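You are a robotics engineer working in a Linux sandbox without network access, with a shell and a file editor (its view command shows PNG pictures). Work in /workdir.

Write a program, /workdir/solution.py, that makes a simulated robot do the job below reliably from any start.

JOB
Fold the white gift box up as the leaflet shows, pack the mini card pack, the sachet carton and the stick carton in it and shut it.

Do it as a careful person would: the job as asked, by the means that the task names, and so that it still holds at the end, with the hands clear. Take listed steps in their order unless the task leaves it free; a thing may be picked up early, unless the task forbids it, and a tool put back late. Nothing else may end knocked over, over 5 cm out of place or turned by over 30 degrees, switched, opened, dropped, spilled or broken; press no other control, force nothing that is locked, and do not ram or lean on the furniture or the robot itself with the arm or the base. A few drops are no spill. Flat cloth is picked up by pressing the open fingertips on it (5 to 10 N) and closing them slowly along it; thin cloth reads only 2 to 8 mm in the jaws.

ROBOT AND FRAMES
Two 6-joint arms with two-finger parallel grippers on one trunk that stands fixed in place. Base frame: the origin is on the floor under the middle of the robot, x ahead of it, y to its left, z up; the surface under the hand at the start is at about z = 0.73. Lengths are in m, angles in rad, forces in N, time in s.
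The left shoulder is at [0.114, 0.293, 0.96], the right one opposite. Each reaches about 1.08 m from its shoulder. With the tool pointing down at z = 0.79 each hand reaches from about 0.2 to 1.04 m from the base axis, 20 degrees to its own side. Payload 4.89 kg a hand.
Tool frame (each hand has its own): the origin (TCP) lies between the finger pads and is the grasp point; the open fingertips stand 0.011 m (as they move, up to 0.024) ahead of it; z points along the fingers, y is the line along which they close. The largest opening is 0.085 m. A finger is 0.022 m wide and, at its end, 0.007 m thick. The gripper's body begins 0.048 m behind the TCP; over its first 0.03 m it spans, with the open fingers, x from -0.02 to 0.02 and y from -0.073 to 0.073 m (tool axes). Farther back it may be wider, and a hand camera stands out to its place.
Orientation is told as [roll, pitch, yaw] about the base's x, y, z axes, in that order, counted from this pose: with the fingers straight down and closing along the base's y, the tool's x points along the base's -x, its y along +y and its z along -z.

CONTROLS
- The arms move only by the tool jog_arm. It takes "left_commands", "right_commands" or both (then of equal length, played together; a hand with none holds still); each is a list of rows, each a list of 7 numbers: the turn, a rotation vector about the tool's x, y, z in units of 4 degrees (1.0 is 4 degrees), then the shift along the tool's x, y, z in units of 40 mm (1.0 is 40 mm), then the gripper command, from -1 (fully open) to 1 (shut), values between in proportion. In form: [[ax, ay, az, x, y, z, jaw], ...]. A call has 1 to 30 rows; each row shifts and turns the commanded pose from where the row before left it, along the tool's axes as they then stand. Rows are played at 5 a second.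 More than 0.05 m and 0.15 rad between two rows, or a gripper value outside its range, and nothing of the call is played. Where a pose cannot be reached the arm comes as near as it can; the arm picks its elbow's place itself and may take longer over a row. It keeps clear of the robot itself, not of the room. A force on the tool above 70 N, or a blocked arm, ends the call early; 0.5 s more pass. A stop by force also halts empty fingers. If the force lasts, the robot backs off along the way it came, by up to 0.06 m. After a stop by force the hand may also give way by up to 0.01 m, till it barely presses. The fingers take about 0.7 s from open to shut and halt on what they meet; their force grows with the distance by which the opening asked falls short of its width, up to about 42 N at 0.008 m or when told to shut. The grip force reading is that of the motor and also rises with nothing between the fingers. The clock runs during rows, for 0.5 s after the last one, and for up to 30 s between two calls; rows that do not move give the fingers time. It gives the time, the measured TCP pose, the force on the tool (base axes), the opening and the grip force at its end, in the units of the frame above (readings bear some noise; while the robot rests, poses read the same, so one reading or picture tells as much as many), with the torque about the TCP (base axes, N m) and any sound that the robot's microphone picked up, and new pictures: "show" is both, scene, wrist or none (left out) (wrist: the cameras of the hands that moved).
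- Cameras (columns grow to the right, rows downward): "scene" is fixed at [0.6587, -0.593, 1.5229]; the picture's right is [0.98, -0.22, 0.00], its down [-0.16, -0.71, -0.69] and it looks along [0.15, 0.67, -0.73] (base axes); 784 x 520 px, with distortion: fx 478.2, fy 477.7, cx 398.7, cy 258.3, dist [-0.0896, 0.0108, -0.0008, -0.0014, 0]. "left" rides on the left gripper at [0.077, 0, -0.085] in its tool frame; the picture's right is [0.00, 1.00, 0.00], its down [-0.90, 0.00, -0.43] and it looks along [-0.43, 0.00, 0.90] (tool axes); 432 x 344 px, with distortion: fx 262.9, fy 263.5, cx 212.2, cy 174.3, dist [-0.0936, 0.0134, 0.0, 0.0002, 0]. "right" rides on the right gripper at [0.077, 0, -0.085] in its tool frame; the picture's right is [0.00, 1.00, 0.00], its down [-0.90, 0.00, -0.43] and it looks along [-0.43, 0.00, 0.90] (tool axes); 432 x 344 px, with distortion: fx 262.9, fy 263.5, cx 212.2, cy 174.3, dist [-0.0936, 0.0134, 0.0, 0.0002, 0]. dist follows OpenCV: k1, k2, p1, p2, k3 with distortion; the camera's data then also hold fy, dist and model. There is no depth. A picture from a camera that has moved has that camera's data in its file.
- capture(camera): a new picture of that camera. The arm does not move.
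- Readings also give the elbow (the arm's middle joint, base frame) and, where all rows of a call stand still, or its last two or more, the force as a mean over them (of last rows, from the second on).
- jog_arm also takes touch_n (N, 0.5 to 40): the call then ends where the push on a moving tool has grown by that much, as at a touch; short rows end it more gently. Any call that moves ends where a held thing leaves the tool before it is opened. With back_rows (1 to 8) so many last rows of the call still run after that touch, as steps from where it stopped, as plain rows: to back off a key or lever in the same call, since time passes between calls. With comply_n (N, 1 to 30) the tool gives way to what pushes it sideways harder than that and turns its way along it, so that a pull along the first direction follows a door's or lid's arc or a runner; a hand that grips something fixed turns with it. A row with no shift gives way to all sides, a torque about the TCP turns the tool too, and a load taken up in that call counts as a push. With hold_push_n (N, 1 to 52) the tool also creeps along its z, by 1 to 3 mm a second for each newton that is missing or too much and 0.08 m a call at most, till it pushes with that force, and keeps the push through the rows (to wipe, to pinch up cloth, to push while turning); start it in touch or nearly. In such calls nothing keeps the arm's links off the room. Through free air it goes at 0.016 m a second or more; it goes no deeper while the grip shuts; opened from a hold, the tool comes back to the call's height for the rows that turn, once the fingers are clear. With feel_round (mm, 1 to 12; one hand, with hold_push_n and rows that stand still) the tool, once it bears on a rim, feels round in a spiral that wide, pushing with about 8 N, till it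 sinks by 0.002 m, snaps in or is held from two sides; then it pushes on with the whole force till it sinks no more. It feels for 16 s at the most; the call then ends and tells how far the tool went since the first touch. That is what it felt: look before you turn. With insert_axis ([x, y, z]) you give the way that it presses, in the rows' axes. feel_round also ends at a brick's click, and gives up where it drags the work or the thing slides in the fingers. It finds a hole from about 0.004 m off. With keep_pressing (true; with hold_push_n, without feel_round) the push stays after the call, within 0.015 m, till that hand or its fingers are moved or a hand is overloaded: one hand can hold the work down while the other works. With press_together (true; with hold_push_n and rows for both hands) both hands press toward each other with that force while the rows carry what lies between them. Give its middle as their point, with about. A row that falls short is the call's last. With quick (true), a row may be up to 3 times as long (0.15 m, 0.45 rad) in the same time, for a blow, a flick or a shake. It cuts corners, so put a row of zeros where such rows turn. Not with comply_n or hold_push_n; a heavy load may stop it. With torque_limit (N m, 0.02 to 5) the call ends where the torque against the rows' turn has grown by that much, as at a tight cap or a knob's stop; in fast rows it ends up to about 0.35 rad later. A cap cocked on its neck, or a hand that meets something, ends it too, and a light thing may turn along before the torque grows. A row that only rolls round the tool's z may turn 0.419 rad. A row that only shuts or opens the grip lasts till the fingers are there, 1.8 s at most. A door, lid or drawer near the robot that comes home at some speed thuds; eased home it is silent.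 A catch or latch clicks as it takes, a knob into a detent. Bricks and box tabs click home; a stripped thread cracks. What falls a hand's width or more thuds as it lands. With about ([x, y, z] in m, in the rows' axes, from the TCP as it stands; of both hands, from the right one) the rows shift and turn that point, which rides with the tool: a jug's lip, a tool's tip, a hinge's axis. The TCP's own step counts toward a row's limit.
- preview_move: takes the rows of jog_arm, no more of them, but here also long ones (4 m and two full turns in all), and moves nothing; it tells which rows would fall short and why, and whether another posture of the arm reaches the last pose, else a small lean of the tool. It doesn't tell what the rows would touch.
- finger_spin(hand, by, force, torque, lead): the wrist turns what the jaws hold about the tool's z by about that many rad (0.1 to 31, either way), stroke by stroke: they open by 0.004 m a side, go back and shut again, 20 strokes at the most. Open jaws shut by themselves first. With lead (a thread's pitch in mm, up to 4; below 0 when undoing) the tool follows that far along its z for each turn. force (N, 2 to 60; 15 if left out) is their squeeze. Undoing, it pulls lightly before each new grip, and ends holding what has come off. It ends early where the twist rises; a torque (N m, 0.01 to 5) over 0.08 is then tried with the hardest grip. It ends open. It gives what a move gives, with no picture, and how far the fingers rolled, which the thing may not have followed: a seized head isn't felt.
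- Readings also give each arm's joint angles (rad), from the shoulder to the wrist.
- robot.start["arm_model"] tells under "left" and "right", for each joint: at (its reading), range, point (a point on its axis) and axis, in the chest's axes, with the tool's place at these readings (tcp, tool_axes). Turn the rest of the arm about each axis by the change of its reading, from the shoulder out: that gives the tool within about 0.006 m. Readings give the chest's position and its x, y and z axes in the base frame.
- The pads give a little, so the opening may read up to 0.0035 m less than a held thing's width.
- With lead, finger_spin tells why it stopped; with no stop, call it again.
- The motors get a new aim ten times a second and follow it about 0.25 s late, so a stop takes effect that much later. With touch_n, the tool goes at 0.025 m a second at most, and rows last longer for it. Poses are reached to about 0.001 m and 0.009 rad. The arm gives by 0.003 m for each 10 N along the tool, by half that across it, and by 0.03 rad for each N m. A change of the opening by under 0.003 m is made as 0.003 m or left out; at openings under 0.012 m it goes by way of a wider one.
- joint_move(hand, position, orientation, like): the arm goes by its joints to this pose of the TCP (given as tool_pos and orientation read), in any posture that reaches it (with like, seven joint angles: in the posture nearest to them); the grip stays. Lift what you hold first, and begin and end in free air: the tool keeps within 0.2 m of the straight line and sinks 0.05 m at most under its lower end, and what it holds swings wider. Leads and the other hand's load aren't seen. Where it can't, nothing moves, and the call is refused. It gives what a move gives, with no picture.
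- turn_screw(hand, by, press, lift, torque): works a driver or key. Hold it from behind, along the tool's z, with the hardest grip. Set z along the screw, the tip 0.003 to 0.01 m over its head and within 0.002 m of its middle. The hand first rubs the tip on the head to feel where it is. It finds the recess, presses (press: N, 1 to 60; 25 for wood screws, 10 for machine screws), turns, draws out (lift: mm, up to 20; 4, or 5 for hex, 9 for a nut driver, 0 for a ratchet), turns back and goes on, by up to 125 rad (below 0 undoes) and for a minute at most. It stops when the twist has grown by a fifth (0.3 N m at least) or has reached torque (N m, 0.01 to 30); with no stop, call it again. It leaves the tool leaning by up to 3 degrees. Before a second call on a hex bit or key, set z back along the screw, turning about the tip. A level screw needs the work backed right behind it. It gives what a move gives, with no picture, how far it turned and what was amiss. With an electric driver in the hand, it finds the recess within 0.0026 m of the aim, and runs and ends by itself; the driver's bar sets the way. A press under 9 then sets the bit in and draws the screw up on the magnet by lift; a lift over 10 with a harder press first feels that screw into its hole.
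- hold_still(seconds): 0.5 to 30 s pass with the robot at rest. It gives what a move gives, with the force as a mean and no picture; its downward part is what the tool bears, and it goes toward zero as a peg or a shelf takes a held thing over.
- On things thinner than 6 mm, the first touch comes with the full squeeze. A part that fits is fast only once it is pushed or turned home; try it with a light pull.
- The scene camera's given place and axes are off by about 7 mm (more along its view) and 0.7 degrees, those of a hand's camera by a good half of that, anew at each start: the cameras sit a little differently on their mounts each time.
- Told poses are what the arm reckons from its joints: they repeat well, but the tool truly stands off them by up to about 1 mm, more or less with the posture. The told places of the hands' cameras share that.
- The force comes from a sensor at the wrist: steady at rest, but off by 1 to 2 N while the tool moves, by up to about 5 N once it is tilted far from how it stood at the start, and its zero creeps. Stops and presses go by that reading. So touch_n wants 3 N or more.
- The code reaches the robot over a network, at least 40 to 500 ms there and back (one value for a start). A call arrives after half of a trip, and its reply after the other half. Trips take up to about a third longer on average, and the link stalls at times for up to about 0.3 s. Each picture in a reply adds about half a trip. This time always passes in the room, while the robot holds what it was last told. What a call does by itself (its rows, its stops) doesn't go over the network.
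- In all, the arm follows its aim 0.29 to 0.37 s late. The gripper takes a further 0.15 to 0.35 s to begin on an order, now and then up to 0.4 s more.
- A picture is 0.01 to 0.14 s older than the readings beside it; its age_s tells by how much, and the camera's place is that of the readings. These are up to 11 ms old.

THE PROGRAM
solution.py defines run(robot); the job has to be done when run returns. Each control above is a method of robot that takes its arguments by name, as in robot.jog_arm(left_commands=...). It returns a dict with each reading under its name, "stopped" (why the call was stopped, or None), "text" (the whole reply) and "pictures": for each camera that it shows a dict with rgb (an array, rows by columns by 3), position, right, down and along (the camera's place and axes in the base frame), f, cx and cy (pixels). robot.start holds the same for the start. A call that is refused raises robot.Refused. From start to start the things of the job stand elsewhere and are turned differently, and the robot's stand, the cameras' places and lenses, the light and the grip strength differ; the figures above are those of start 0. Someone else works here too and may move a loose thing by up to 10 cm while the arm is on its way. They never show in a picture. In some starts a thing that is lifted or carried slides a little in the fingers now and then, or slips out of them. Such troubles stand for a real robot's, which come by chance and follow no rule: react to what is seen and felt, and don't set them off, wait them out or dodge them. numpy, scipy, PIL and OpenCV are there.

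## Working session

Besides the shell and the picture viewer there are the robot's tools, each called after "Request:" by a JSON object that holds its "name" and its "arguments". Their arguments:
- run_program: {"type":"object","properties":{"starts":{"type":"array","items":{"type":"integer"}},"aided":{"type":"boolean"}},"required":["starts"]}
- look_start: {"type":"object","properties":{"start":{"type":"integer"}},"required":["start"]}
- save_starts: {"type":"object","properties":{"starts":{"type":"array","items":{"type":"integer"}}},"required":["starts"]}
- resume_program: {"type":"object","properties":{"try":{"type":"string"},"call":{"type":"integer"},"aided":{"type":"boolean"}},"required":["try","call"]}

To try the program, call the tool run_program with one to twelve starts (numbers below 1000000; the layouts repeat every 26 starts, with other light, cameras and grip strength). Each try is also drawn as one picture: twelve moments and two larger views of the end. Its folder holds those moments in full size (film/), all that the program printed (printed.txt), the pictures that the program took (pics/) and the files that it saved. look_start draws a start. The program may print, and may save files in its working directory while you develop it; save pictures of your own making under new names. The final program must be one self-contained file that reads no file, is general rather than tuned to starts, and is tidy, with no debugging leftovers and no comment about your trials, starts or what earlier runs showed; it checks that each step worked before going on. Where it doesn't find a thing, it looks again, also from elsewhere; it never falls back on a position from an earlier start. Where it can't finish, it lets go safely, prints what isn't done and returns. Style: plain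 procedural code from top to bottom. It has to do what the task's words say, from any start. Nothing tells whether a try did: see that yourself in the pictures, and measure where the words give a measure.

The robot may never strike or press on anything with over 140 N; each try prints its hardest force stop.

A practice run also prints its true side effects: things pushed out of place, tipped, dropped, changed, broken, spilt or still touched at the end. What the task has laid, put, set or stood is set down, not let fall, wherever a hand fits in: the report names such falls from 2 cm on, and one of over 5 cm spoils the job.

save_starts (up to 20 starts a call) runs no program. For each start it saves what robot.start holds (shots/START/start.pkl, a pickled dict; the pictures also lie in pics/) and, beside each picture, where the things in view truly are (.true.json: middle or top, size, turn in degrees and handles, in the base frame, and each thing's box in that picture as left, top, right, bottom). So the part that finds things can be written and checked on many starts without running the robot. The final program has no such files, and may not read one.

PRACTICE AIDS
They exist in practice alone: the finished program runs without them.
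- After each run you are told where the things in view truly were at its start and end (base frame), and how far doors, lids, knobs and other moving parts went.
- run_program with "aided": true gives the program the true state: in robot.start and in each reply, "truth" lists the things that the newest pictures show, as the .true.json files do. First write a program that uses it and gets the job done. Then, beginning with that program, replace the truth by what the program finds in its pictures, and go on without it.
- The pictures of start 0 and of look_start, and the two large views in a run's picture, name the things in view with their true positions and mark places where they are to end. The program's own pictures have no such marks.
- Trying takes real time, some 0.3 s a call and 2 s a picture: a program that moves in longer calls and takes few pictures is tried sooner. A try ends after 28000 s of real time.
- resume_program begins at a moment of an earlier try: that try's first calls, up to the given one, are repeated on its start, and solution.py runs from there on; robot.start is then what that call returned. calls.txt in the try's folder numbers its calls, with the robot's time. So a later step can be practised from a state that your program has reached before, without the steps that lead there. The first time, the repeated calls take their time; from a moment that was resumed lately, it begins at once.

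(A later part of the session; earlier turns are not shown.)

```bash
cd /workdir; cat dev/p_move.py
```

```text
import re

import cv2
import numpy as np
from scipy.optimize import least_squares
from scipy.spatial.transform import Rotation

# Box frame, in mm: origin under the middle of the base, +x toward the side
# that faces the robot, +y toward the lid, +z up from the table.
SIDE_X, EAR_Y, WALL_Y, WALL = 101.5, 78.2, 81.5, 58.2
LID_Y, FLAP_Y, WING_X = 139.7, 292.6, 97.0
WING, FLAP, STRIP, INNER = 49.4, 49.4, 6.9, 54.6
HALF = 1.5
TABLE_Z = 730.0
X, Y, Z = np.eye(3)
ARM_BASE = {"left": np.array([60.0, 420.0, 960.0]), "right": np.array([60.0, -420.0, 960.0])}

FORK = 70.0
SIDE_LIMITS, EAR_LIMITS = (82, 98), (83, 101)
EDGE_INSET = 60.0

# Length and width of each item, and where it goes in the box.
SIZES = {"mini card pack": (80.0, 52.0), "sachet carton": (85.0, 48.0), "stick carton": (75.0, 26.0)}
SLOTS = {"mini card pack": (-46.0, -4.0), "sachet carton": (43.0, -4.0), "stick carton": (0.0, 48.0)}
ITEM_HEIGHT, ITEM_TOP = 16.0, 19.5
# Colours as the logarithms of red and of blue over green.
TINTS = {"mini card pack": (0.15, -1.2), "sachet carton": (0.6, -0.82), "stick carton": (-0.8, -0.5),
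         "tray": (-0.55, -0.05), "wood": (0.17, -0.33), "card": (0.0, -0.03), "robot": (-0.25, 0.2)}

state = {}


class Unfinished(Exception):
    """A step cannot be completed."""


# ---------------------------------------------------------------- geometry

def turn(axis, degrees):
    return cv2.Rodrigues(np.asarray(axis, float) * np.radians(degrees))[0]


def heading(vector):
    return float(np.degrees(np.arctan2(vector[1], vector[0])))


def unit(degrees):
    return np.array([np.cos(np.radians(degrees)), np.sin(np.radians(degrees)), 0.0])


def wrap(degrees, period=360.0):
    return (degrees + period / 2) % period - period / 2


def attitude(camera=0.0, toward=0.0, lean=0.0):
    """Tool axes: camera on the side `camera`, top leaning by `lean` to the side `toward`."""
    return turn(unit(toward + 90), lean) @ turn(Z, camera) @ np.diag([1.0, -1.0, -1.0])


def box_origin():
    return np.array([state["box"]["x"], state["box"]["y"], TABLE_Z])


def box_axes():
    return turn(Z, state["box"]["yaw"])


def set_box(origin, yaw):
    state["box"].update(x=origin[0], y=origin[1], yaw=yaw)


def to_world(point):
    return box_origin() + np.asarray(point, float) @ box_axes().T


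def to_box(point):
    return (np.asarray(point, float) - box_origin()) @ box_axes()


def shoulder_side(hand):
    return heading(to_box(ARM_BASE[hand]))


def stretch(hand, point):
    """Level distance of a point from a shoulder."""
    return float(np.linalg.norm((point - ARM_BASE[hand])[:2]))


def tip_length(opening):
    """How far the fingertips stand ahead of the TCP."""
    return np.sqrt(57.5 ** 2 - (opening / 2 - 5.7) ** 2) - 33.0


def bulge(axes, direction):
    """How far the shut fingertips reach from their middle along a direction."""
    return 11 * abs(axes[:, 0] @ direction) + 6.5 * abs(axes[:, 1] @ direction)


# ---------------------------------------------------------------- motion

def measured(hand):
    reply = state["reply"]
    axes = Rotation.from_euler("xyz", reply[hand + "_orientation"]).as_matrix() @ np.diag([-1.0, 1.0, -1.0])
    return 1000 * np.array(reply[hand + "_tool_pos"]), axes


def opening(hand):
    return 1000 * state["reply"][hand + "_grip_width"]


def fingertips(waypoint):
    place, axes, gap = waypoint
    return to_box(place + axes[:, 2] * tip_length(gap))


def tip(hand):
    return fingertips((*measured(hand), opening(hand)))


def force(hand):
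    """Force on the tool in box axes, counted from its last rest in free air."""
    return (np.array(state["reply"][hand + "_force"]) - state[hand + "_zero"]) @ box_axes()


def settle(hand):
    """Take the present pose and force of a free hand as its reference."""
    state[hand] = measured(hand)
    state[hand + "_zero"] = np.array(state["reply"][hand + "_force"])


def at(point, axes, gap=0.0):
    """Waypoint with the middle of the fingertips at a point of the box frame."""
    axes = box_axes() @ axes
    return to_world(point) - axes[:, 2] * tip_length(gap), axes, gap


def shifted(hand, shift, gap=None):
    place, axes = state[hand]
    return place + box_axes() @ np.asarray(shift, float), axes, state[hand + "_gap"] if gap is None else gap


def lean_and_twist(hand, place, axes):
    """Split tool axes into a lean and a twist that never crosses the wrist's end stop."""
    up = -axes[:, 2]
    lean = unit(heading(up) + 90) * np.arccos(np.clip(up[2], -1, 1))
    twist = heading(Rotation.from_rotvec(-lean).apply(axes[:, 0]))
    inward = ARM_BASE[hand] - place - 242 * up
    offset = np.degrees(np.arcsin(min(1.0, 134 / np.hypot(*inward[:2]))))
    middle = heading(inward) + (offset if hand == "left" else -offset)
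    return np.append(lean, middle + wrap(twist - middle)), middle


def plan(hand, waypoints, step):
    """Rows of jog_arm through the waypoints, with the pose after each row."""
    place, axes = state[hand]
    rows, poses = [], []
    for goal, goal_axes, gap in waypoints:
        begin = place
        first, first_middle = lean_and_twist(hand, place, axes)
        last, last_middle = lean_and_twist(hand, goal, goal_axes)
        last[3] += wrap(last_middle - first_middle) - (last_middle - first_middle)
        if Rotation.from_matrix(axes.T @ goal_axes).magnitude() < 0.6:
            last[3] = first[3] + wrap(last[3] - first[3])
        swing = np.linalg.norm(last[:3] - first[:3]) ** 2 + np.radians(last[3] - first[3]) ** 2
        count = max(1, int(np.ceil(max(np.linalg.norm(goal - begin) / step, np.sqrt(swing) / 0.125) - 1e-6)))
        for share in np.arange(1, count + 1) / count:
            mix = first + share * (last - first)
            new_axes = Rotation.from_rotvec(mix[:3]).as_matrix() @ attitude(mix[3])
            new_place = begin + share * (goal - begin)
            spin = Rotation.from_matrix(axes.T @ new_axes).as_rotvec(degrees=True)
            rows.append([*(spin / 4), *(axes.T @ (new_place - place) / 40), np.clip(1 - gap / 42.5, -1, 1)])
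            place, axes = new_place, new_axes
            poses.append((place, axes, gap))
    return [[float(value) for value in row] for row in rows], poses


def move(hand, waypoints, step=45.0, rest=0, carrying=False, **options):
    """Play the waypoints; tells whether the move ran to its end."""
    rows, poses = plan(hand, waypoints, step)
    rows += [[0.0] * 6 + rows[-1][6:]] * rest
    state[hand + "_gap"] = waypoints[-1][2]
    for first in range(0, len(rows), 30):
        state["reply"] = state["robot"].jog_arm(**{hand + "_commands": rows[first:first + 30]}, **options)
        why = state["reply"]["stopped"]
        if why:
            state[hand] = measured(hand)
            row = re.search(r"row (\d+)", why)
            if "left the tool" in why and not carrying:
                done = first + (int(row.group(1)) - 1 if row else 0)
                return move(hand, poses[min(done, len(poses) - 1):], step * 1.01, rest, **options)
            return False
    state[hand] = measured(hand) if "hold_push_n" in options else poses[-1][:2]
    return True


def wait(seconds):
    state["reply"] = state["robot"].hold_still(seconds=seconds)


def travel(hand, waypoints, step=45.0):
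    """Move through free air and make sure that the hand got there."""
    for allowed in (2.5, 5.0):
        done = move(hand, waypoints, step, rest=1)
        settle(hand)
        waypoints = waypoints[-1:]
        place, axes = state[hand]
        askew = np.degrees(Rotation.from_matrix(axes.T @ waypoints[0][1]).magnitude())
        if not done:
            break
        if np.linalg.norm(place - waypoints[0][0]) < allowed and askew < allowed / 1.5:
            return
    raise Unfinished(f"the {hand} hand did not reach its place")


def rise(hand, height=130.0):
    """Waypoint straight above the present one."""
    place, axes = state[hand]
    return shifted(hand, Z * max(0.0, height - to_box(place + 24 * axes[:, 2])[2]))


def go_over(hand, point, axes, gap=0.0, height=130.0):
    """Rise, cross over and come down to a point of the box frame."""
    travel(hand, [rise(hand, height), at((point[0], point[1], max(height, point[2])), axes, gap), at(point, axes, gap)])


def unpin(hand):
    """Lift a hand off the card and draw it back along its fingers."""
    move(hand, [shifted(hand, 12 * Z), shifted(hand, 12 * Z - 25 * state[hand][1][:, 2] @ box_axes())], step=12, rest=1)
    settle(hand)


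def pin(hand, x, y, axes, push=22.0, height=2 * HALF):
    """Hold the card down with shut fingertips until the hand is moved again."""
    level = height + bulge(axes, Z)
    state["pinning"] = hand
    go_over(hand, (x, y, level + 5), axes)
    move(hand, [at((x, y, level - 8 - 25 * (1 + axes[2, 2])), axes)], step=5)
    move(hand, [shifted(hand, 0 * Z)], rest=3, hold_push_n=push, keep_pressing=True)
    note("pin", hand, None)
    set_box(to_world(0.85 * (tip(hand) - (x, y, 0))), state["box"]["yaw"])
    if force(hand)[2] < 0.5 * push or tip(hand)[2] > level + 5:
        raise Unfinished("the card could not be held down")


def leaning_left(lean, toward=-45.0):
    """Axes for the left hand that lean to the near front, camera up and clear of the wrist's stop."""
    return attitude(min(toward + 180, shoulder_side("left") + 165), toward, lean)


def stow(hand):
    """Take a hand back in front of its own shoulder."""
    home = ARM_BASE[hand] + 400 * X
    if np.linalg.norm(measured(hand)[0] - home) > 10:
        travel(hand, [rise(hand), (home, attitude(180), state[hand + "_gap"])])


def clear_hands():
    """Lift both hands off the work, the holding one last, and take the left one aside."""
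    for hand in sorted(ARM_BASE, key=lambda name: name == state.get("pinning")):
        if tip(hand)[2] > 125:
            continue
        unpin(hand)
        aside = [at((250, -220, 150), attitude(shoulder_side(hand)))] if hand == "left" else []
        travel(hand, [rise(hand, 150), *aside])
```

```bash
cd /workdir; cat dev/p_see.py
```

```text
# ---------------------------------------------------------------- the box as a model

def blank_panels():
    """Each panel's parent and flat outline, counterclockwise; its crease joins the last corner to the first."""
    def across(*half):
        return [*half, *[(-x, y) for x, y in half[::-1]]]

    panels = {
        "base": (None, across((SIDE_X, -WALL_Y), (SIDE_X, WALL_Y))),
        "front wall": ("base", across((-102.5, -WALL_Y), (-102.5, -LID_Y))),
        "wall top": ("front wall", across((-98.5, -LID_Y), (-98.5, -LID_Y - STRIP))),
        "inner wall": ("wall top", across((-98.5, -LID_Y - STRIP), (-95.5, -201.6))),
        "back wall": ("base", across((102.5, WALL_Y), (102.5, LID_Y))),
        "lid": ("back wall", across((WING_X, LID_Y), (WING_X, FLAP_Y))),
        "flap": ("lid", across((93.5, FLAP_Y), (80.5, FLAP_Y + FLAP)))}
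    ear = [(157.5, EAR_Y), (157.5, 118), (147, 137.3), (104.5, 137.3), (104.5, EAR_Y)]
    wing = [(WING_X, 146), (104, 147), (116, 154), (130, 171), (WING_X + WING, 200), (WING_X + WING, 266), (WING_X, 285)]
    for name, sx in (("near", 1), ("far", -1)):
        side = [(SIDE_X, -EAR_Y), (SIDE_X + WALL, -EAR_Y), (SIDE_X + WALL, EAR_Y), (SIDE_X, EAR_Y)]
        panels[name + " side"] = "base", [(sx * x, y) for x, y in side[::sx]]
        panels[name + " wing"] = "lid", [(sx * x, y) for x, y in wing[::sx]]
        for end, sy in (("front", -1), ("back", 1)):
            panels[f"{name} {end} ear"] = name + " side", [(sx * x, sy * y) for x, y in ear[::sx * sy]]
    return {name: (parent, np.array([(x, y, HALF) for x, y in outline])) for name, (parent, outline) in panels.items()}


PANELS = blank_panels()
POSE_DOUBTS = {"x": 20.0, "y": 20.0, "yaw": 5.0}


def panel_frames(model):
    """The turn and shift that take each panel from the flat blank to its place in the base frame."""
    frames = {"base": (turn(Z, model["yaw"]), np.array([model["x"], model["y"], TABLE_Z]))}
    for name, (parent, outline) in list(PANELS.items())[1:]:
        crease = outline[0] - outline[-1]
        fold = turn(crease / np.linalg.norm(crease), model[name])
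        axes, shift = frames[parent]
        frames[name] = axes @ fold, axes @ (outline[0] - fold @ outline[0]) + shift
    return frames


def first_panel(frames, eye, points):
    """Along the sight line to each point, the share of the way at which it first meets a panel."""
    first = np.full(len(points), np.inf)
    for name, (axes, shift) in frames.items():
        start, way = (eye - shift) @ axes, (points - eye) @ axes
        share = (HALF - start[2]) / np.where(np.abs(way[:, 2]) < 1e-6, 1e-6, way[:, 2])
        outline = PANELS[name][1]
        inward = np.cross(Z, np.roll(outline, -1, 0) - outline)
        inside = ((start + share[:, None] * way) @ inward.T > np.sum(outline * inward, 1)).all(1)
        first = np.where(inside & (share > 0), np.minimum(first, share), first)
    return first


def outline_marks():
    """Points along each panel's outline: panel, flat place, way out of the panel, and whether it is on a crease."""
    marks = []
    for name, (_, outline) in PANELS.items():
        for first, second in zip(outline, np.roll(outline, -1, 0)):
            length = np.linalg.norm(second - first)
            along = (second - first) / length
            marks += [(name, first + step * along, np.cross(along, Z)) for step in np.arange(5.0, length - 3, 7.0)]
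    names, spots, outward = map(np.array, zip(*marks))
    flat = dict.fromkeys(PANELS, (np.eye(3), 0 * Z))
    return names, spots, outward, first_panel(flat, 1e6 * Z, spots + 2 * outward) < 2


MARKS = outline_marks()


def place_marks(frames, names, spots):
    points = np.zeros(spots.shape)
    for name, (axes, shift) in frames.items():
        mine = names == name
        points[..., mine, :] = spots[..., mine, :] @ axes.T + shift
    return points


def edge_marks(view, model):
    """The marks on those edges of the box that a camera can see, set on the faces turned to it."""
    frames, eye = panel_frames(model), camera_pose(view, model)[0]
    names, spots, outward, creased = MARKS
    spots = spots.copy()
    for name, (axes, shift) in frames.items():
        spots[names == name, 2] += np.sign((eye - shift) @ axes[:, 2] - HALF) * HALF
    points = place_marks(frames, names, np.array([spots, spots + 5 * outward, spots - 4 * outward]))
    shares = first_panel(frames, eye, points.reshape(-1, 3)).reshape(3, -1)
    shown = (shares.min(0) > 0.993) & (shares[1] > np.where(creased, 2, 1.04)) & in_sight(view, project(view, points[0], model))
    return names[shown], spots[shown], outward[shown]


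# ---------------------------------------------------------------- seeing

def as_view(camera, picture):
    rgb = picture["rgb"].astype(np.float32)
    return {"camera": camera, "rgb": rgb, "card": cv2.GaussianBlur(rgb[..., 2] - 0.35 * rgb[..., 0], (0, 0), 0.6),
            "place": 1000 * np.array(picture["position"]),
            "axes": np.array([picture["right"], picture["down"], picture["along"]]),
            "focal": np.array([picture["f"], picture["fy"]]), "centre": np.array([picture["cx"], picture["cy"]]),
            "dist": picture["dist"]}


def snap(camera):
    return as_view(camera, state["robot"].capture(camera=camera)["pictures"][camera])


def camera_pose(view, model):
    """The told place and axes of a camera, corrected by how it sits on its mount."""
    error = np.array([model.get((view["camera"], k), 0.0) for k in range(6)])
    return view["place"] + error[:3] @ view["axes"], turn(error[3:], 1) @ view["axes"]


def project(view, points, model=None):
    place, axes = camera_pose(view, model or state["box"])
    local = (points - place) @ axes.T
    depth = np.maximum(local[..., 2], 1.0)
    x, y = local[..., 0] / depth, local[..., 1] / depth
    k1, k2, p1, p2, k3 = view["dist"]
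    square = x * x + y * y
    scale = 1 + square * (k1 + square * (k2 + square * k3))
    bent = np.stack([x * scale + 2 * p1 * x * y + p2 * (square + 2 * x * x),
                     y * scale + 2 * p2 * x * y + p1 * (square + 2 * y * y)], -1)
    return np.clip(bent * view["focal"] + view["centre"], -1e4, 1e4)


def in_sight(view, pixels):
    """Inside the picture and clear of the open fingers."""
    inside = np.all((pixels > 3) & (pixels < np.array(view["card"].shape[::-1]) - 4), -1)
    x, y = np.moveaxis((pixels - view["centre"]) / view["focal"], -1, 0)
    return inside & ((view["camera"] == "scene") | (y < 0.13) | (np.abs(x) < 0.28))


def sample(image, pixels):
    pixels = pixels.astype(np.float32)
    return cv2.remap(image, pixels[..., 0], pixels[..., 1], cv2.INTER_LINEAR, borderMode=cv2.BORDER_REPLICATE)


def find_edges(view, model, span):
    """Search across each visible edge of the model for the place where the white card ends."""
    names, spots, outward = edge_marks(view, model)
    steps = np.array([0 * outward, np.cross(outward, Z), outward])
    pixels, ahead, beyond = project(view, place_marks(panel_frames(model), names, spots + steps), model)
    along = (ahead - pixels) / (np.linalg.norm(ahead - pixels, axis=1, keepdims=True) + 1e-9)
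    normal = along[:, ::-1] * (1, -1)
    width = np.sum((beyond - pixels) * normal, 1)
    normal *= np.sign(width)[:, None]
    names, spots, pixels, along, normal = (values[np.abs(width) > 0.06] for values in (names, spots, pixels, along, normal))
    if len(names) == 0:
        return names, spots, pixels, normal, np.zeros(0), np.zeros(0)
    steps = np.arange(-span - 1.5, span + 1.6, 0.5)
    line = pixels[:, None] + steps[:, None] * normal[:, None]
    profile = sum(sample(view["card"], line + side * along[:, None]) for side in (-1.5, 0, 1.5)) / 3
    drop, steps = profile[:, :-4] - profile[:, 4:], steps[2:-2]
    best = 1 + np.argmax((drop * np.exp(-0.7 * (steps / span) ** 2))[:, 1:-1], 1)
    before, peak, after = (drop[np.arange(len(best)), best + k] for k in (-1, 0, 1))
    offset = steps[best] + 0.25 * np.clip((after - before) / np.maximum(2 * peak - before - after, 1e-6), -2, 2)
    clear = np.clip(peak / (0.07 * np.percentile(view["card"], 95)) - 0.5, 0, 1)
    return names, spots, pixels, normal, offset, clear


def agreement(view, model):
    """How many edge points the picture bears out, and how many it should show."""
    offset, clear = find_edges(view, model, 3.0)[4:]
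    return float(np.sum(clear * np.exp(-(offset / 1.5) ** 4))), len(offset)


def fit(views, model, doubts, spans=(12, 8, 5, 3, 2.5)):
    """Adjust the model's values named in `doubts`, each within about its doubt, to the edges seen."""
    keys, scale = list(doubts), np.array(list(doubts.values()), float)
    first = np.array([model.get(key, 0.0) for key in keys])
    change = np.zeros(len(keys))

    def changed(amounts):
        return {**model, **dict(zip(keys, first + amounts * scale))}

    for span in spans:
        slopes, misses, weights = [], [], []
        for view in views:
            names, spots, pixels, normal, offset, clear = find_edges(view, changed(change), span)
            nudged = (changed(change + 0.01 * step) for step in np.eye(len(keys)))
            shifts = [project(view, place_marks(panel_frames(other), names, spots), other) - pixels for other in nudged]
            slopes.append(100 * np.sum(shifts * normal, 2).T)
            misses.append(offset), weights.append(clear)
        slopes, misses, weights = map(np.concatenate, (slopes, misses, weights))
        step = np.zeros(len(keys))
        for spread in np.geomspace(span, span / 5, 6):
            weighted = slopes.T * weights / (1 + ((misses - slopes @ step) / spread) ** 2) ** 2
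            step = np.linalg.solve(weighted @ slopes + np.eye(len(keys)), weighted @ misses - change)
        change += step
    return changed(change)


def table_plan(view, middle, direction, half_sizes, cell, height=0.0):
    """The picture laid flat on a level plane; rows run along `direction`. Unseen cells are black."""
    rows, columns = (np.arange(-half, half + cell / 2, cell) for half in half_sizes)
    points = middle * (1, 1, 0) + rows[:, None, None] * unit(direction) + columns[:, None] * unit(direction + 90)
    points[..., 2] = TABLE_Z + height
    pixels = project(view, points)
    return sample(view["rgb"], pixels) * in_sight(view, pixels)[..., None], points


def warmth(rgb):
    """High on wood, low on card, floor and walls."""
    return (rgb[..., 0] - rgb[..., 2]) / (rgb[..., 0] + rgb[..., 2] + 10)


def search_box(view, middle, reach, yaws):
    """Where the box's outline, pale inside and wood around, matches the picture best."""
    cell, half = 4.0, 90
    rgb, points = table_plan(view, middle, 0, (reach + 300, reach + 300), cell)
    lit = (rgb.min(2) > 0.25 * np.percentile(view["rgb"], 95)) & (np.abs(warmth(rgb)) < 0.5)
    if lit.sum() < 500:
        return state["box"]
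    tone = np.clip((warmth(rgb) - np.median(warmth(rgb)[lit])) / 0.15, -1, 1) * lit
    best = -np.inf, None
    for yaw in yaws:
        shape = np.zeros((2 * half + 1, 2 * half + 1), np.uint8)
        for name, (axes, _) in (frames := panel_frames({**state["box"], "x": 0.0, "y": 0.0, "yaw": yaw})).items():
            corners = (PANELS[name][1] @ axes.T + frames[name][1])[:, 1::-1] / cell + half
            cv2.fillConvexPoly(shape, np.round(corners).astype(np.int32), 1)
        ring = cv2.dilate(shape, np.ones((9, 9), np.uint8)) - shape
        rim = shape - cv2.erode(shape, np.ones((9, 9), np.uint8))
        kernel = ring / ring.sum() - 0.7 * rim / rim.sum() - 0.3 * shape / shape.sum()
        score = cv2.filter2D(tone.astype(np.float32), -1, kernel, borderType=cv2.BORDER_CONSTANT)
        score[np.linalg.norm((points - middle)[..., :2], axis=-1) > reach] = -1
        if score.max() > best[0]:
            x, y, _ = points.reshape(-1, 3)[score.argmax()]
            best = score.max(), {**state["box"], "x": x, "y": y, "yaw": float(yaw)}
    return best[1]


def coloured(rgb, name):
    """The cells whose colour is nearest to that of the named thing."""
    level = np.log(rgb + 6)
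    tint = level[..., ::2] - level[..., 1:2]
    nearest = np.argmin([np.linalg.norm(tint - colour, axis=-1) for colour in TINTS.values()], 0)
    return ((nearest == list(TINTS).index(name)) & (rgb.max(-1) > 28)).astype(np.uint8)


def corners_of(name, yaw):
    return np.array([(sx, sy, 0) for sx in (-0.5, 0.5) for sy in (-0.5, 0.5)]) * (*SIZES[name], 0) @ turn(Z, yaw).T


def find_item(view, name, middle, reach):
    """Middle and heading of an item within reach of `middle`, and how badly its outline fits; or None."""
    cell = 1.0 if reach < 300 else 2.0
    rgb, points = table_plan(view, middle, 0, (reach, reach), cell, ITEM_TOP)
    mask = cv2.morphologyEx(coloured(rgb, name), cv2.MORPH_OPEN, np.ones((3, 3), np.uint8))
    _, labels = cv2.connectedComponents(cv2.dilate(mask, np.ones((int(16 / cell),) * 2, np.uint8)))
    counts = np.bincount(labels[mask > 0], minlength=1)
    if counts.max() * cell ** 2 < 0.12 * np.prod(SIZES[name]):
        return None
    spots = points[(labels == counts.argmax()) & (coloured(rgb, name) > 0)][:, :2]
    eye = camera_pose(view, state["box"])[0]
    ways = np.array([unit(degrees)[:2] for degrees in range(0, 360, 15)])
    extent = np.percentile(spots @ ways.T, 99.9, axis=0)
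    shrink = (eye[2] - TABLE_Z - ITEM_TOP) / (eye[2] - TABLE_Z - ITEM_TOP + ITEM_HEIGHT)

    def misses(pose):
        top = corners_of(name, pose[2])[:, :2] + pose[:2]
        outline = np.vstack([top, eye[:2] + shrink * (top - eye[:2])])
        return (outline @ ways.T).max(0) - 2.0 - extent

    centre, sides, angle = cv2.minAreaRect(spots.astype(np.float32))
    result = least_squares(misses, [*centre, angle + 90 * (sides[0] < sides[1])], loss="soft_l1")
    found = np.array([*result.x[:2], TABLE_Z]), result.x[2], np.abs(result.fun).mean()
    note("item", None, (name, found, view))
    return found


def find_table_edge(views):
    """Heading into the table and the distance of its near edge from the robot's axis."""
    views = [view for view in views if view["camera"] != "scene"]
    middle, best = box_origin(), None
    directions = state["box"]["yaw"] + 180 + np.arange(-45.0, 45.1, 1.5)
    for cell in (4.0, 1.0):
        best = (-np.inf,)
        for direction in directions:
            drops = 0.0
            for view in views:
                rgb, points = table_plan(view, middle - 200 * unit(direction), direction, (160, 420), cell)
                seen = rgb.min(2) > 20
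                wood = np.clip(warmth(rgb) - np.percentile(warmth(view["rgb"]), 10), 0, 0.15)
                gap = max(2, int(4 / cell))
                inside = points[gap // 2:-gap // 2, 0] @ unit(direction) < view["place"] @ unit(direction)
                drops = drops + inside * np.maximum((wood[gap:] - wood[:-gap]) * seen[gap:] * seen[:-gap], 0).sum(1) * cell
            if drops.max() > best[0]:
                best = drops.max(), direction, points[drops.argmax() + gap // 2, 0] @ unit(direction)
        directions = best[1] + np.arange(-1.2, 1.3, 0.2)
    note("edge", None, best)
    if best[0] < 15:
        raise Unfinished("the table's edge was not found")
    return wrap(best[1]), best[2]


def find_tray(views):
    """Points of the tray, as far as the pictures show it near the box."""
    found = []
    for view in views:
        rgb, points = table_plan(view, box_origin(), 0, (520, 520), 4.0, 8.0)
        found.append(points[cv2.morphologyEx(coloured(rgb, "tray"), cv2.MORPH_OPEN, np.ones((3, 3), np.uint8)) > 0])
    return np.unique(np.concatenate(found), axis=0)


def look(hand, x, y, camera=0.0, height=230.0, lean=0.0):
    """Take a hand's picture from over a point of the box frame, or from as near to it as the arm reaches."""
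    axes = attitude(camera, camera + 180, lean)
    wrist = to_world((x, y, 0) - 253 * axes[:, 2])
    excess = max(0.0, 1 - np.interp(height, [130, 300], [890, 825]) / stretch(hand, wrist))
    go_over(hand, (x, y, height) + excess * (ARM_BASE[hand] - wrist) @ box_axes() * (1, 1, 0), axes, 85)
    return snap(hand)


def mount_doubts(camera):
    share = 2.0 if camera == "scene" else 1.0
    return {(camera, k): share * (4.0 if k < 3 else 0.5) for k in range(6)}


def share_seen(view, model):
    found, expected = agreement(view, model)
    return found / max(expected, 50)


def table_side():
    """Direction from the robot into the table, and the one along its edge to the right."""
    return unit(state["table"][0]), unit(state["table"][0] - 90)


def working_yaw():
    """Square to the table's edge, or with the lid turned away where it would come too near the right shoulder."""
    room = state["table"][1] - ARM_BASE["right"] @ table_side()[0]
    return state["table"][0] + 180 + np.interp(room, [280, 420], [16, 0])


def near_tray(origin, yaw):
    """Whether the box, folded as far as it is, would come near the tray at this place."""
    frames = panel_frames({**state["box"], "x": origin[0], "y": origin[1], "yaw": yaw})
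    corners = np.vstack([PANELS[name][1] @ axes.T + shift for name, (axes, shift) in frames.items()])
    hull = cv2.convexHull(corners[:, :2].astype(np.float32))
    return sum(cv2.pointPolygonTest(hull, (x, y), True) > -18 for x, y, _ in state["tray"]) > 3


def choose_station(inset, leftward, yaw):
    """A place `inset` from the table's edge that both arms reach well and where the box stays clear of the tray."""
    inward, rightward = table_side()
    for along in np.arange(np.interp(state["table"][0], [-45, 0], [-150, 120]) - leftward, 200, 8.0):
        station = (state["table"][1] + inset) * inward + along * rightward + TABLE_Z * Z
        if not near_tray(station, yaw) and not near_tray(0.7 * station + 0.3 * box_origin(), state["box"]["yaw"]):
            break
    note("station", None, [inset, along])
    return station


def survey():
    """Find the blank, the table's edge and the tray, and learn how the cameras sit on their mounts."""
    state["box"] = dict.fromkeys(["x", "y", "yaw", *PANELS], 0.0)
    views = [as_view(camera, state["reply"]["pictures"][camera]) for camera in ("scene", "right")]
    for attempt in range(3):
        guesses = [search_box(view, 650 * X, 800, range(0, 360, 5)) for view in views]
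        guesses = [fit([view], guess, {**POSE_DOUBTS, **mount_doubts(view["camera"])}) for view, guess in zip(views, guesses)]
        shares = [share_seen(view, guess) for view, guess in zip(views, guesses)]
        note("first", None, shares)
        if max(shares) > 0.55:
            break
        place = np.array([560.0, -420.0 * attempt, TABLE_Z + 380])
        travel("right", [(place, attitude(180 - 25 * attempt), 85)])
        views = [snap("scene"), snap("right")]
    else:
        raise Unfinished("the blank was not found")
    state["box"].update({key: guesses[np.argmax(shares)][key] for key in POSE_DOUBTS})
    for attempt in range(2):
        side = shoulder_side("right")
        views = [look("right", 40, 215, side - 100, 200), look("right", 60, 70, side - 20), look("right", 50, -110, side + 70, 200)]
        views.append(snap("scene"))
        state["box"] = search_box(views[1], box_origin(), 130, state["box"]["yaw"] + np.arange(-30, 31, 3))
        state["box"] = fit(views, state["box"], {**POSE_DOUBTS, **mount_doubts("right"), **mount_doubts("scene")}, (14, 12, 8, 5, 3, 2.5))
        note("survey", None, views)
        if min(share_seen(view, state["box"]) for view in views[:3]) > 0.6:
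            break
    else:
        raise Unfinished("the blank could not be measured")
    state["table"] = find_table_edge(views)
    state["tray"] = find_tray(views)


def fit_folds(view, model, panels):
    """Fit the box's place and its folds; the named panels may stand at any angle."""
    model = fit([view], model, POSE_DOUBTS)
    expected_angles = dict(model)
    for name in 2 * panels:
        scores = {}
        for angle in np.arange(-51.0 if "ear" in name else 0.0, 118.0, 3.0):
            found, expected = agreement(view, {**model, name: angle})
            scores[angle] = 1.5 * found - 0.5 * expected - 0.03 * abs(angle - expected_angles[name])
        model[name] = max(scores, key=scores.get)
    folds = {name: 4.0 for name in PANELS if abs(model[name]) > 3 and name not in ("wall top", "inner wall")}
    return fit([view], model, {**POSE_DOUBTS, **folds}, (6, 4, 3, 2.5))


def locate(*panels, y=60.0, hand="right"):
    """Measure where the box is and how its panels stand, from elsewhere too if need be."""
    for x, side, camera in ((-45, 0, 0), (-10, -40, 60), (-20, 30, -40)):
        view = look(hand, x, y + side, camera, 250, 15)
        model = fit_folds(view, state["box"], panels)
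        if share_seen(view, model) < 0.65:
            found = search_box(view, box_origin(), 160, state["box"]["yaw"] + np.arange(-45, 46, 3))
            model = max(model, fit_folds(view, found, panels), key=lambda other: share_seen(view, other))
        note("fit", None, (view, panels, model))
        if share_seen(view, model) > 0.55:
            state["box"] = model
            return view
    raise Unfinished("the box was not found again")
```

```bash
cd /workdir; cat dev/p_fold.py
```

```text
# ---------------------------------------------------------------- folding

def flap_path(hinge, outward, length, axes, angles, depth, squeeze=0.0):
    """Fingertip waypoints that turn a flap about a level hinge through the given angles.

    The finger's face bears on the flap's edge, `depth` from its tip, until the flap
    passes the finger's own slope; from there the fingertip bears on the flap's back.
    """
    across = np.cross(outward, Z)
    along = axes[:, 2] - across * (axes[:, 2] @ across)
    along /= np.linalg.norm(along)
    face = np.cross(across, along) * np.sign(np.cross(across, along) @ (Z - outward))
    waypoints = []
    for angle, deep, extra in zip(*np.broadcast_arrays(angles, depth, squeeze)):
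        cos, sin = np.cos(np.radians(angle)), np.sin(np.radians(angle))
        radial, ahead = cos * outward + sin * Z, cos * Z - sin * outward
        edge = hinge + length * radial - HALF * ahead
        if radial @ face < 0:
            point = edge + deep * along + face * (extra - bulge(axes, face))
        else:
            point = edge - deep * radial + ahead * (extra - bulge(axes, ahead))
        waypoints.append(at(point, axes))
    return waypoints


def prise_up(hand, hinge, outward, length, axes, lift=35.0):
    """Lift a flap that lies flat on the table by pressing a fingertip against its edge."""
    half = bulge(axes, outward)
    foot = hinge * (1, 1, 0)
    go_over(hand, foot + outward * (length + half + 7) + 5 * Z, axes)
    move(hand, [at(foot + outward * (length + half + 7) - 2.5 * Z, axes)], step=4, rest=1)
    radius = length - 3
    for _ in range(5):
        move(hand, [at(foot + outward * (radius + half) - 2.5 * Z, axes)], step=3, rest=1)
        push = force(hand) @ outward
        note("edge", hand, None)
        if push > 7:
            break
        radius -= 2.5 if push < 3.5 else 1.5
    else:
        raise Unfinished("no edge was felt")
    radius += (push - 10) / 2.8
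    floor = tip(hand)[2]
    path = []
    for angle in np.radians(np.linspace(lift / 17, lift, 12)):
        radial = np.cos(angle) * outward + np.sin(angle) * Z
        path.append(at(foot + radial * radius + outward * half - 1.0 * Z, axes))
    move(hand, path, rest=0)
    note("prised", hand)
    move(hand, [at(foot + outward * (radius + half + 8) + 20 * Z, axes), at(foot + outward * (radius + half + 8) + 2 * Z, axes)])
    return hinge + outward * (radius + 4 - length)


def fold_from_table(name, hinge, outward, length, axes, goal):
    """With the right hand, prise a panel off the table, fold it past its place and hold it till the crease has set."""
    angles = np.append(np.arange(14.0, goal, 6.0), goal)
    depth = np.interp(angles, [45, 85, 130], [0.2 * length, 0.28 * length, 0.34 * length])
    if state["box"][name] < 15:
        hinge = prise_up("right", hinge, outward, length, axes)
    else:
        go_over("right", hinge + (length + 18) * outward + 4 * Z, axes)
    move("right", flap_path(hinge, outward, length, axes, angles, depth, np.interp(angles, [40, 70], [2.5, 1.0])))
    wait(6)
    note("folded", "right")
    move("right", flap_path(hinge, outward, length, axes, np.arange(goal - 15, 0.4 * goal - 15, -15.0), 0.3 * length))


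def fold_from_below(hinge, length, axes, goal):
    """With the left hand, do the same with a panel that stands out over the table's edge."""
    angles = np.append(np.arange(0.0, goal, 6.0), goal)
    path = flap_path(hinge, X, length, axes, angles, 0.3 * length, np.interp(angles, [0, 6], [-6, 1.0]))
    go_over("left", fingertips(path[0]) + 32 * X, axes)
    move("left", path)
    wait(6)
    note("folded", "left")
    move("left", flap_path(hinge, X, length, axes, np.arange(goal - 15, 0.4 * goal - 15, -15.0), 0.3 * length))


def carry_out(step, limits, y=0.0):
    """Do a step, then measure the named panels' angles; do it over, a little harder, while one is out of its limits."""
    for attempt in range(3):
        before = {name: state["box"][name] for name in limits}
        try:
            step(attempt)
            state["box"].update({name: sum(limit) / 2 for name, limit in limits.items()})
        except Unfinished as trouble:
            print("Trouble:", trouble)
            state["box"].update(before)
        clear_hands()
        locate(*limits, y=y)
        amiss = [name for name, (low, high) in limits.items() if not low <= state["box"][name] <= high]
        note("amiss", None, amiss)
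        if not amiss:
            return
    raise Unfinished("not in place: " + ", ".join(amiss))


def drag_to_edge():
    """Draw the blank to the table's edge under two fingertips."""
    for _ in range(7):
        way = (choose_station(100, 0, state["box"]["yaw"]) - box_origin()) @ box_axes()
        if np.linalg.norm(way) < 18:
            return
        stroke = way * min(1.4, 240 / np.linalg.norm(way))
        start = 70 * table_side()[1] @ box_axes() - 0.15 * stroke
        while stretch("right", to_world(start)) > 895 and start[1] < 240:
            start += 5 * Y
        go_over("right", start + 9 * Z, attitude(0), 85, height=90)
        move("right", [at(start - 2 * Z, attitude(0), 85)], step=4)
        move("right", [at(start + stroke - 2 * Z, attitude(0), 85)], step=15)
        set_box(to_world(0.66 * stroke), state["box"]["yaw"])
        locate()
    raise Unfinished("the blank could not be drawn to the table's edge")


def fold_far_side(attempt):
    travel("right", [rise("right"), at((-175, 15, 130), attitude(90))])
    pin("left", 35, -45, leaning_left(33, shoulder_side("left") - 15))
    fold_from_table("far side", np.array([-SIDE_X, 15, HALF]), -X, WALL, attitude(90, 0, 2), 157 + 5 * attempt)


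def place_box(inset, leftward, yaw):
    """Pinch the far side and slide the box to a new place."""
    origin = choose_station(inset, leftward, yaw)
    axes, grip = attitude(90), np.array([-SIDE_X, 20, 38])
    for allowed in (4, 8, 8, 12):
        if np.linalg.norm(box_origin() - origin) < allowed and abs(wrap(state["box"]["yaw"] - yaw)) < allowed / 3:
            return
        go_over("right", grip, axes, 50)
        move("right", [at(grip, axes, 25), at(grip, axes)], rest=3)
        note("pinched", "right", None)
        begin, begin_yaw, path = box_origin(), state["box"]["yaw"], []
        for share in np.linspace(0.1, 1, 10):
            set_box(begin + share * (origin - begin), begin_yaw + share * wrap(yaw - begin_yaw))
            path.append(at(grip, axes))
        move("right", path, step=20, rest=1)
        move("right", [shifted("right", 0 * X, 50)], rest=3)
        locate("far side", y=20)
    raise Unfinished("the box could not be slid to its place")


def fold_near_side(attempt):
    pin("right", -35, 35, attitude(90))
    fold_from_below(np.array([SIDE_X, -35, HALF]), WALL, attitude(-52, -52, 42), 164 + 5 * attempt)


def fold_sides():
    drag_to_edge()
    carry_out(fold_far_side, {"far side": SIDE_LIMITS, "far front ear": (-60, 20), "far back ear": (-60, 20)})
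    place_box(EDGE_INSET, 0, working_yaw())
    carry_out(fold_near_side, {"near side": SIDE_LIMITS, "near front ear": (-60, 20), "near back ear": (-60, 20)})


def fold_ear(hand, sx, sy, axes, goal):
    """Sweep an ear in by its tip with shut fingers; pushed higher up, it would dig into the wall below."""
    points = []
    for angle in np.linspace(-38 + 4 * sx, goal, 16):
        cos, sin = np.cos(np.radians(angle)), np.sin(np.radians(angle))
        radial, ahead = np.array([-sx * sin, sy * cos, 0]), np.array([-sx * cos, -sy * sin, 0])
        overhang = max(0.0, 30 * (axes[:, 2] @ ahead) / axes[2, 2])
        reach = np.interp(angle, [45, 100], [49, 42]) * radial - ahead * (HALF + bulge(axes, ahead) + overhang)
        points.append(reach + (sx * SIDE_X, sy * EAR_Y, 26))
    go_over(hand, points[0], axes, height=90)
    if not move(hand, [at(point, axes) for point in points], touch_n=14):
        raise Unfinished("an ear stuck")
    wait(4)
    note("ear", hand)
    move(hand, [at(point, axes) for point in points[:6:-2]] + [at(points[7] + 55 * Z, axes)])


def straighten_side(hand, sx, axes):
    """Push a side upright again; it sags while its ears are folded."""
    hinge = np.array([sx * SIDE_X, -15, HALF])
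    path = flap_path(hinge, sx * X, WALL, axes, [64.0, 80.0, 99.0], 12.0)
    go_over(hand, fingertips(path[0]), axes, height=80)
    move(hand, path[1:], step=2.5, touch_n=5)
    note("straight", hand)
    move(hand, path[:1])


def fold_three_ears(attempt):
    travel("right", [rise("right"), at((-140, -110, 130), attitude(90))])
    pin("left", 28, -50, leaning_left(35), 26)
    for name, sx, sy in (("far front ear", -1, -1), ("far back ear", -1, 1), ("near back ear", 1, 1)):
        if state["box"][name] < EAR_LIMITS[0]:
            fold_ear("right", sx, sy, attitude(90 + 45 * sx * sy), 160 + 4 * attempt)
    straighten_side("right", -1, attitude(90))


def fold_last_ear(attempt):
    pin("right", -30, 40, attitude(90, 150, 8), 26)
    if state["box"]["near front ear"] < EAR_LIMITS[0]:
        fold_ear("left", 1, -1, attitude(shoulder_side("left") + 165, -70, 28), 158 + 4 * attempt)
    straighten_side("left", 1, attitude(-50, -50, 45))


def fold_ears():
    """The right hand cannot work close to its shoulder, so the box may have to go farther in for a while."""
    cramped = 305 - stretch("right", to_world((142, 112, 0)))
    if cramped > 0:
        place_box(EDGE_INSET + 10 + cramped, 0, working_yaw())
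    carry_out(fold_three_ears, {"near side": (60, 100), "far side": SIDE_LIMITS, "far front ear": EAR_LIMITS,
                                "far back ear": EAR_LIMITS, "near back ear": EAR_LIMITS})
    if cramped > 0:
        place_box(EDGE_INSET, 0, working_yaw())
    carry_out(fold_last_ear, {"near side": SIDE_LIMITS, "near front ear": EAR_LIMITS})


def lift_from_below(points, axes):
    """Slip the left fingertips under a panel beside the table's edge, raise it through the points and let it back."""
    go_over("left", points[0] + (48, 0, -8), axes, height=90)
    if not move("left", [at(points[0] - 8 * Z, axes)], step=5, touch_n=8):
        move("left", [shifted("left", 50 * X)])
        raise Unfinished("the fingers did not get under the card")
    move("left", [at(point, axes) for point in points], rest=8)
    note("lifted", "left")
    move("left", [at(point, axes) for point in points[:3:-2]] + [at(points[4] + 50 * X, axes)])


def raise_front():
    axes = attitude(-25, -25, 50)
    hinge = np.array([0, -WALL_Y, HALF])
    points = []
    for angle in np.radians(np.arange(0, 91, 7.5)):
        radial, ahead = np.cos(angle) * -Y + np.sin(angle) * Z, np.cos(angle) * Z + np.sin(angle) * Y
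        under = 15 * np.cos(angle) + HALF + bulge(axes, ahead)
        points.append(hinge + 88 * X + np.interp(angle, [0, 1.57], [85, 48]) * radial - under * ahead)
    lift_from_below(points, axes)


def straddle(outer, inner, lean=21.0):
    """Tip middle, axes and opening that put the left fingertips on two (y, z) points."""
    span = np.subtract(inner, outer)
    pitch = np.degrees(np.arctan2(span[1], span[0]))
    middle = np.append(30.0, np.add(inner, outer) / 2) + turn(X, pitch) @ Z * 11 * np.sin(np.radians(lean))
    return middle, turn(X, pitch) @ attitude(0, 0, lean), float(np.linalg.norm(span))


def roll_front():
    path = []
    for angle in np.arange(0.0, 181.0, 7.5):
        half, full = np.radians(angle / 2), np.radians(angle)
        radial = np.array([np.sin(full), np.cos(full)])
        reach = np.interp(angle, [90, 135, 150], [41, 52, 64])
        inner = (np.array([-WALL_Y, WALL + HALF]) + STRIP * np.array([np.sin(half), np.cos(half)])
                 + (min(reach, INNER), reach) * radial + HALF * np.array([-radial[1], radial[0]]))
        inner[1] = max(inner[1], np.interp(angle, [160, 180], [5.5, 8.5]))
        outer = np.array([min(-WALL_Y - HALF, inner[0] - np.interp(angle, [0, 45, 90], [38, 33, 0])), 0.0])
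        outer[1] = inner[1] - (inner[0] - outer[0]) * np.tan(np.radians(np.interp(angle, [0, 45, 90, 130], [55, 55, 22, 0])))
        path.append(straddle(outer, inner))
    first, axes, gap = path[0]
    start = first + (0, -92, -34)
    travel("left", [at(start + (90, -10, 10), axes, gap), at(start, axes, gap)])
    move("left", [at(first + (0, -45, -8), axes, gap), at(first, axes, gap)], step=10, rest=1)
    move("left", [at(*pose) for pose in path[1:17]], step=5, rest=1)
    move("left", [at(*pose) for pose in path[17:23]], step=2.5, rest=1)
    middle, axes, gap = path[-1]
    move("left", [at(middle, axes, 0)], step=2, rest=2)
    note("pinch", "left")
    move("left", [at(middle, axes, 40)], rest=3)


def seat_tabs():
    """Press the wall's top down so that the tabs go right into their slots."""
    axes = attitude(0, 0, 15)
    top = np.array([25, -WALL_Y + 5, WALL + 2 * HALF + bulge(axes, Z)])
    travel("left", [rise("left", 85), at(top + 12 * Z, axes)])
    move("left", [at(top - 7 * Z, axes)], step=4)
    move("left", [shifted("left", 0 * Z)], rest=8, hold_push_n=26)
    note("seat", "left")
    if force("left")[2] < 12 or abs(tip("left")[2] - top[2]) > 5:
        raise Unfinished("the front wall does not stand firm")


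def lock_front(attempt):
    pin("right", -30, 40, attitude(90, 150, 8), 26)
    raise_front()
    roll_front()
    seat_tabs()
    state["box"].update({"wall top": 86.0, "inner wall": 94.0})


def fold_front():
    carry_out(lock_front, {"front wall": (85, 95)})
```

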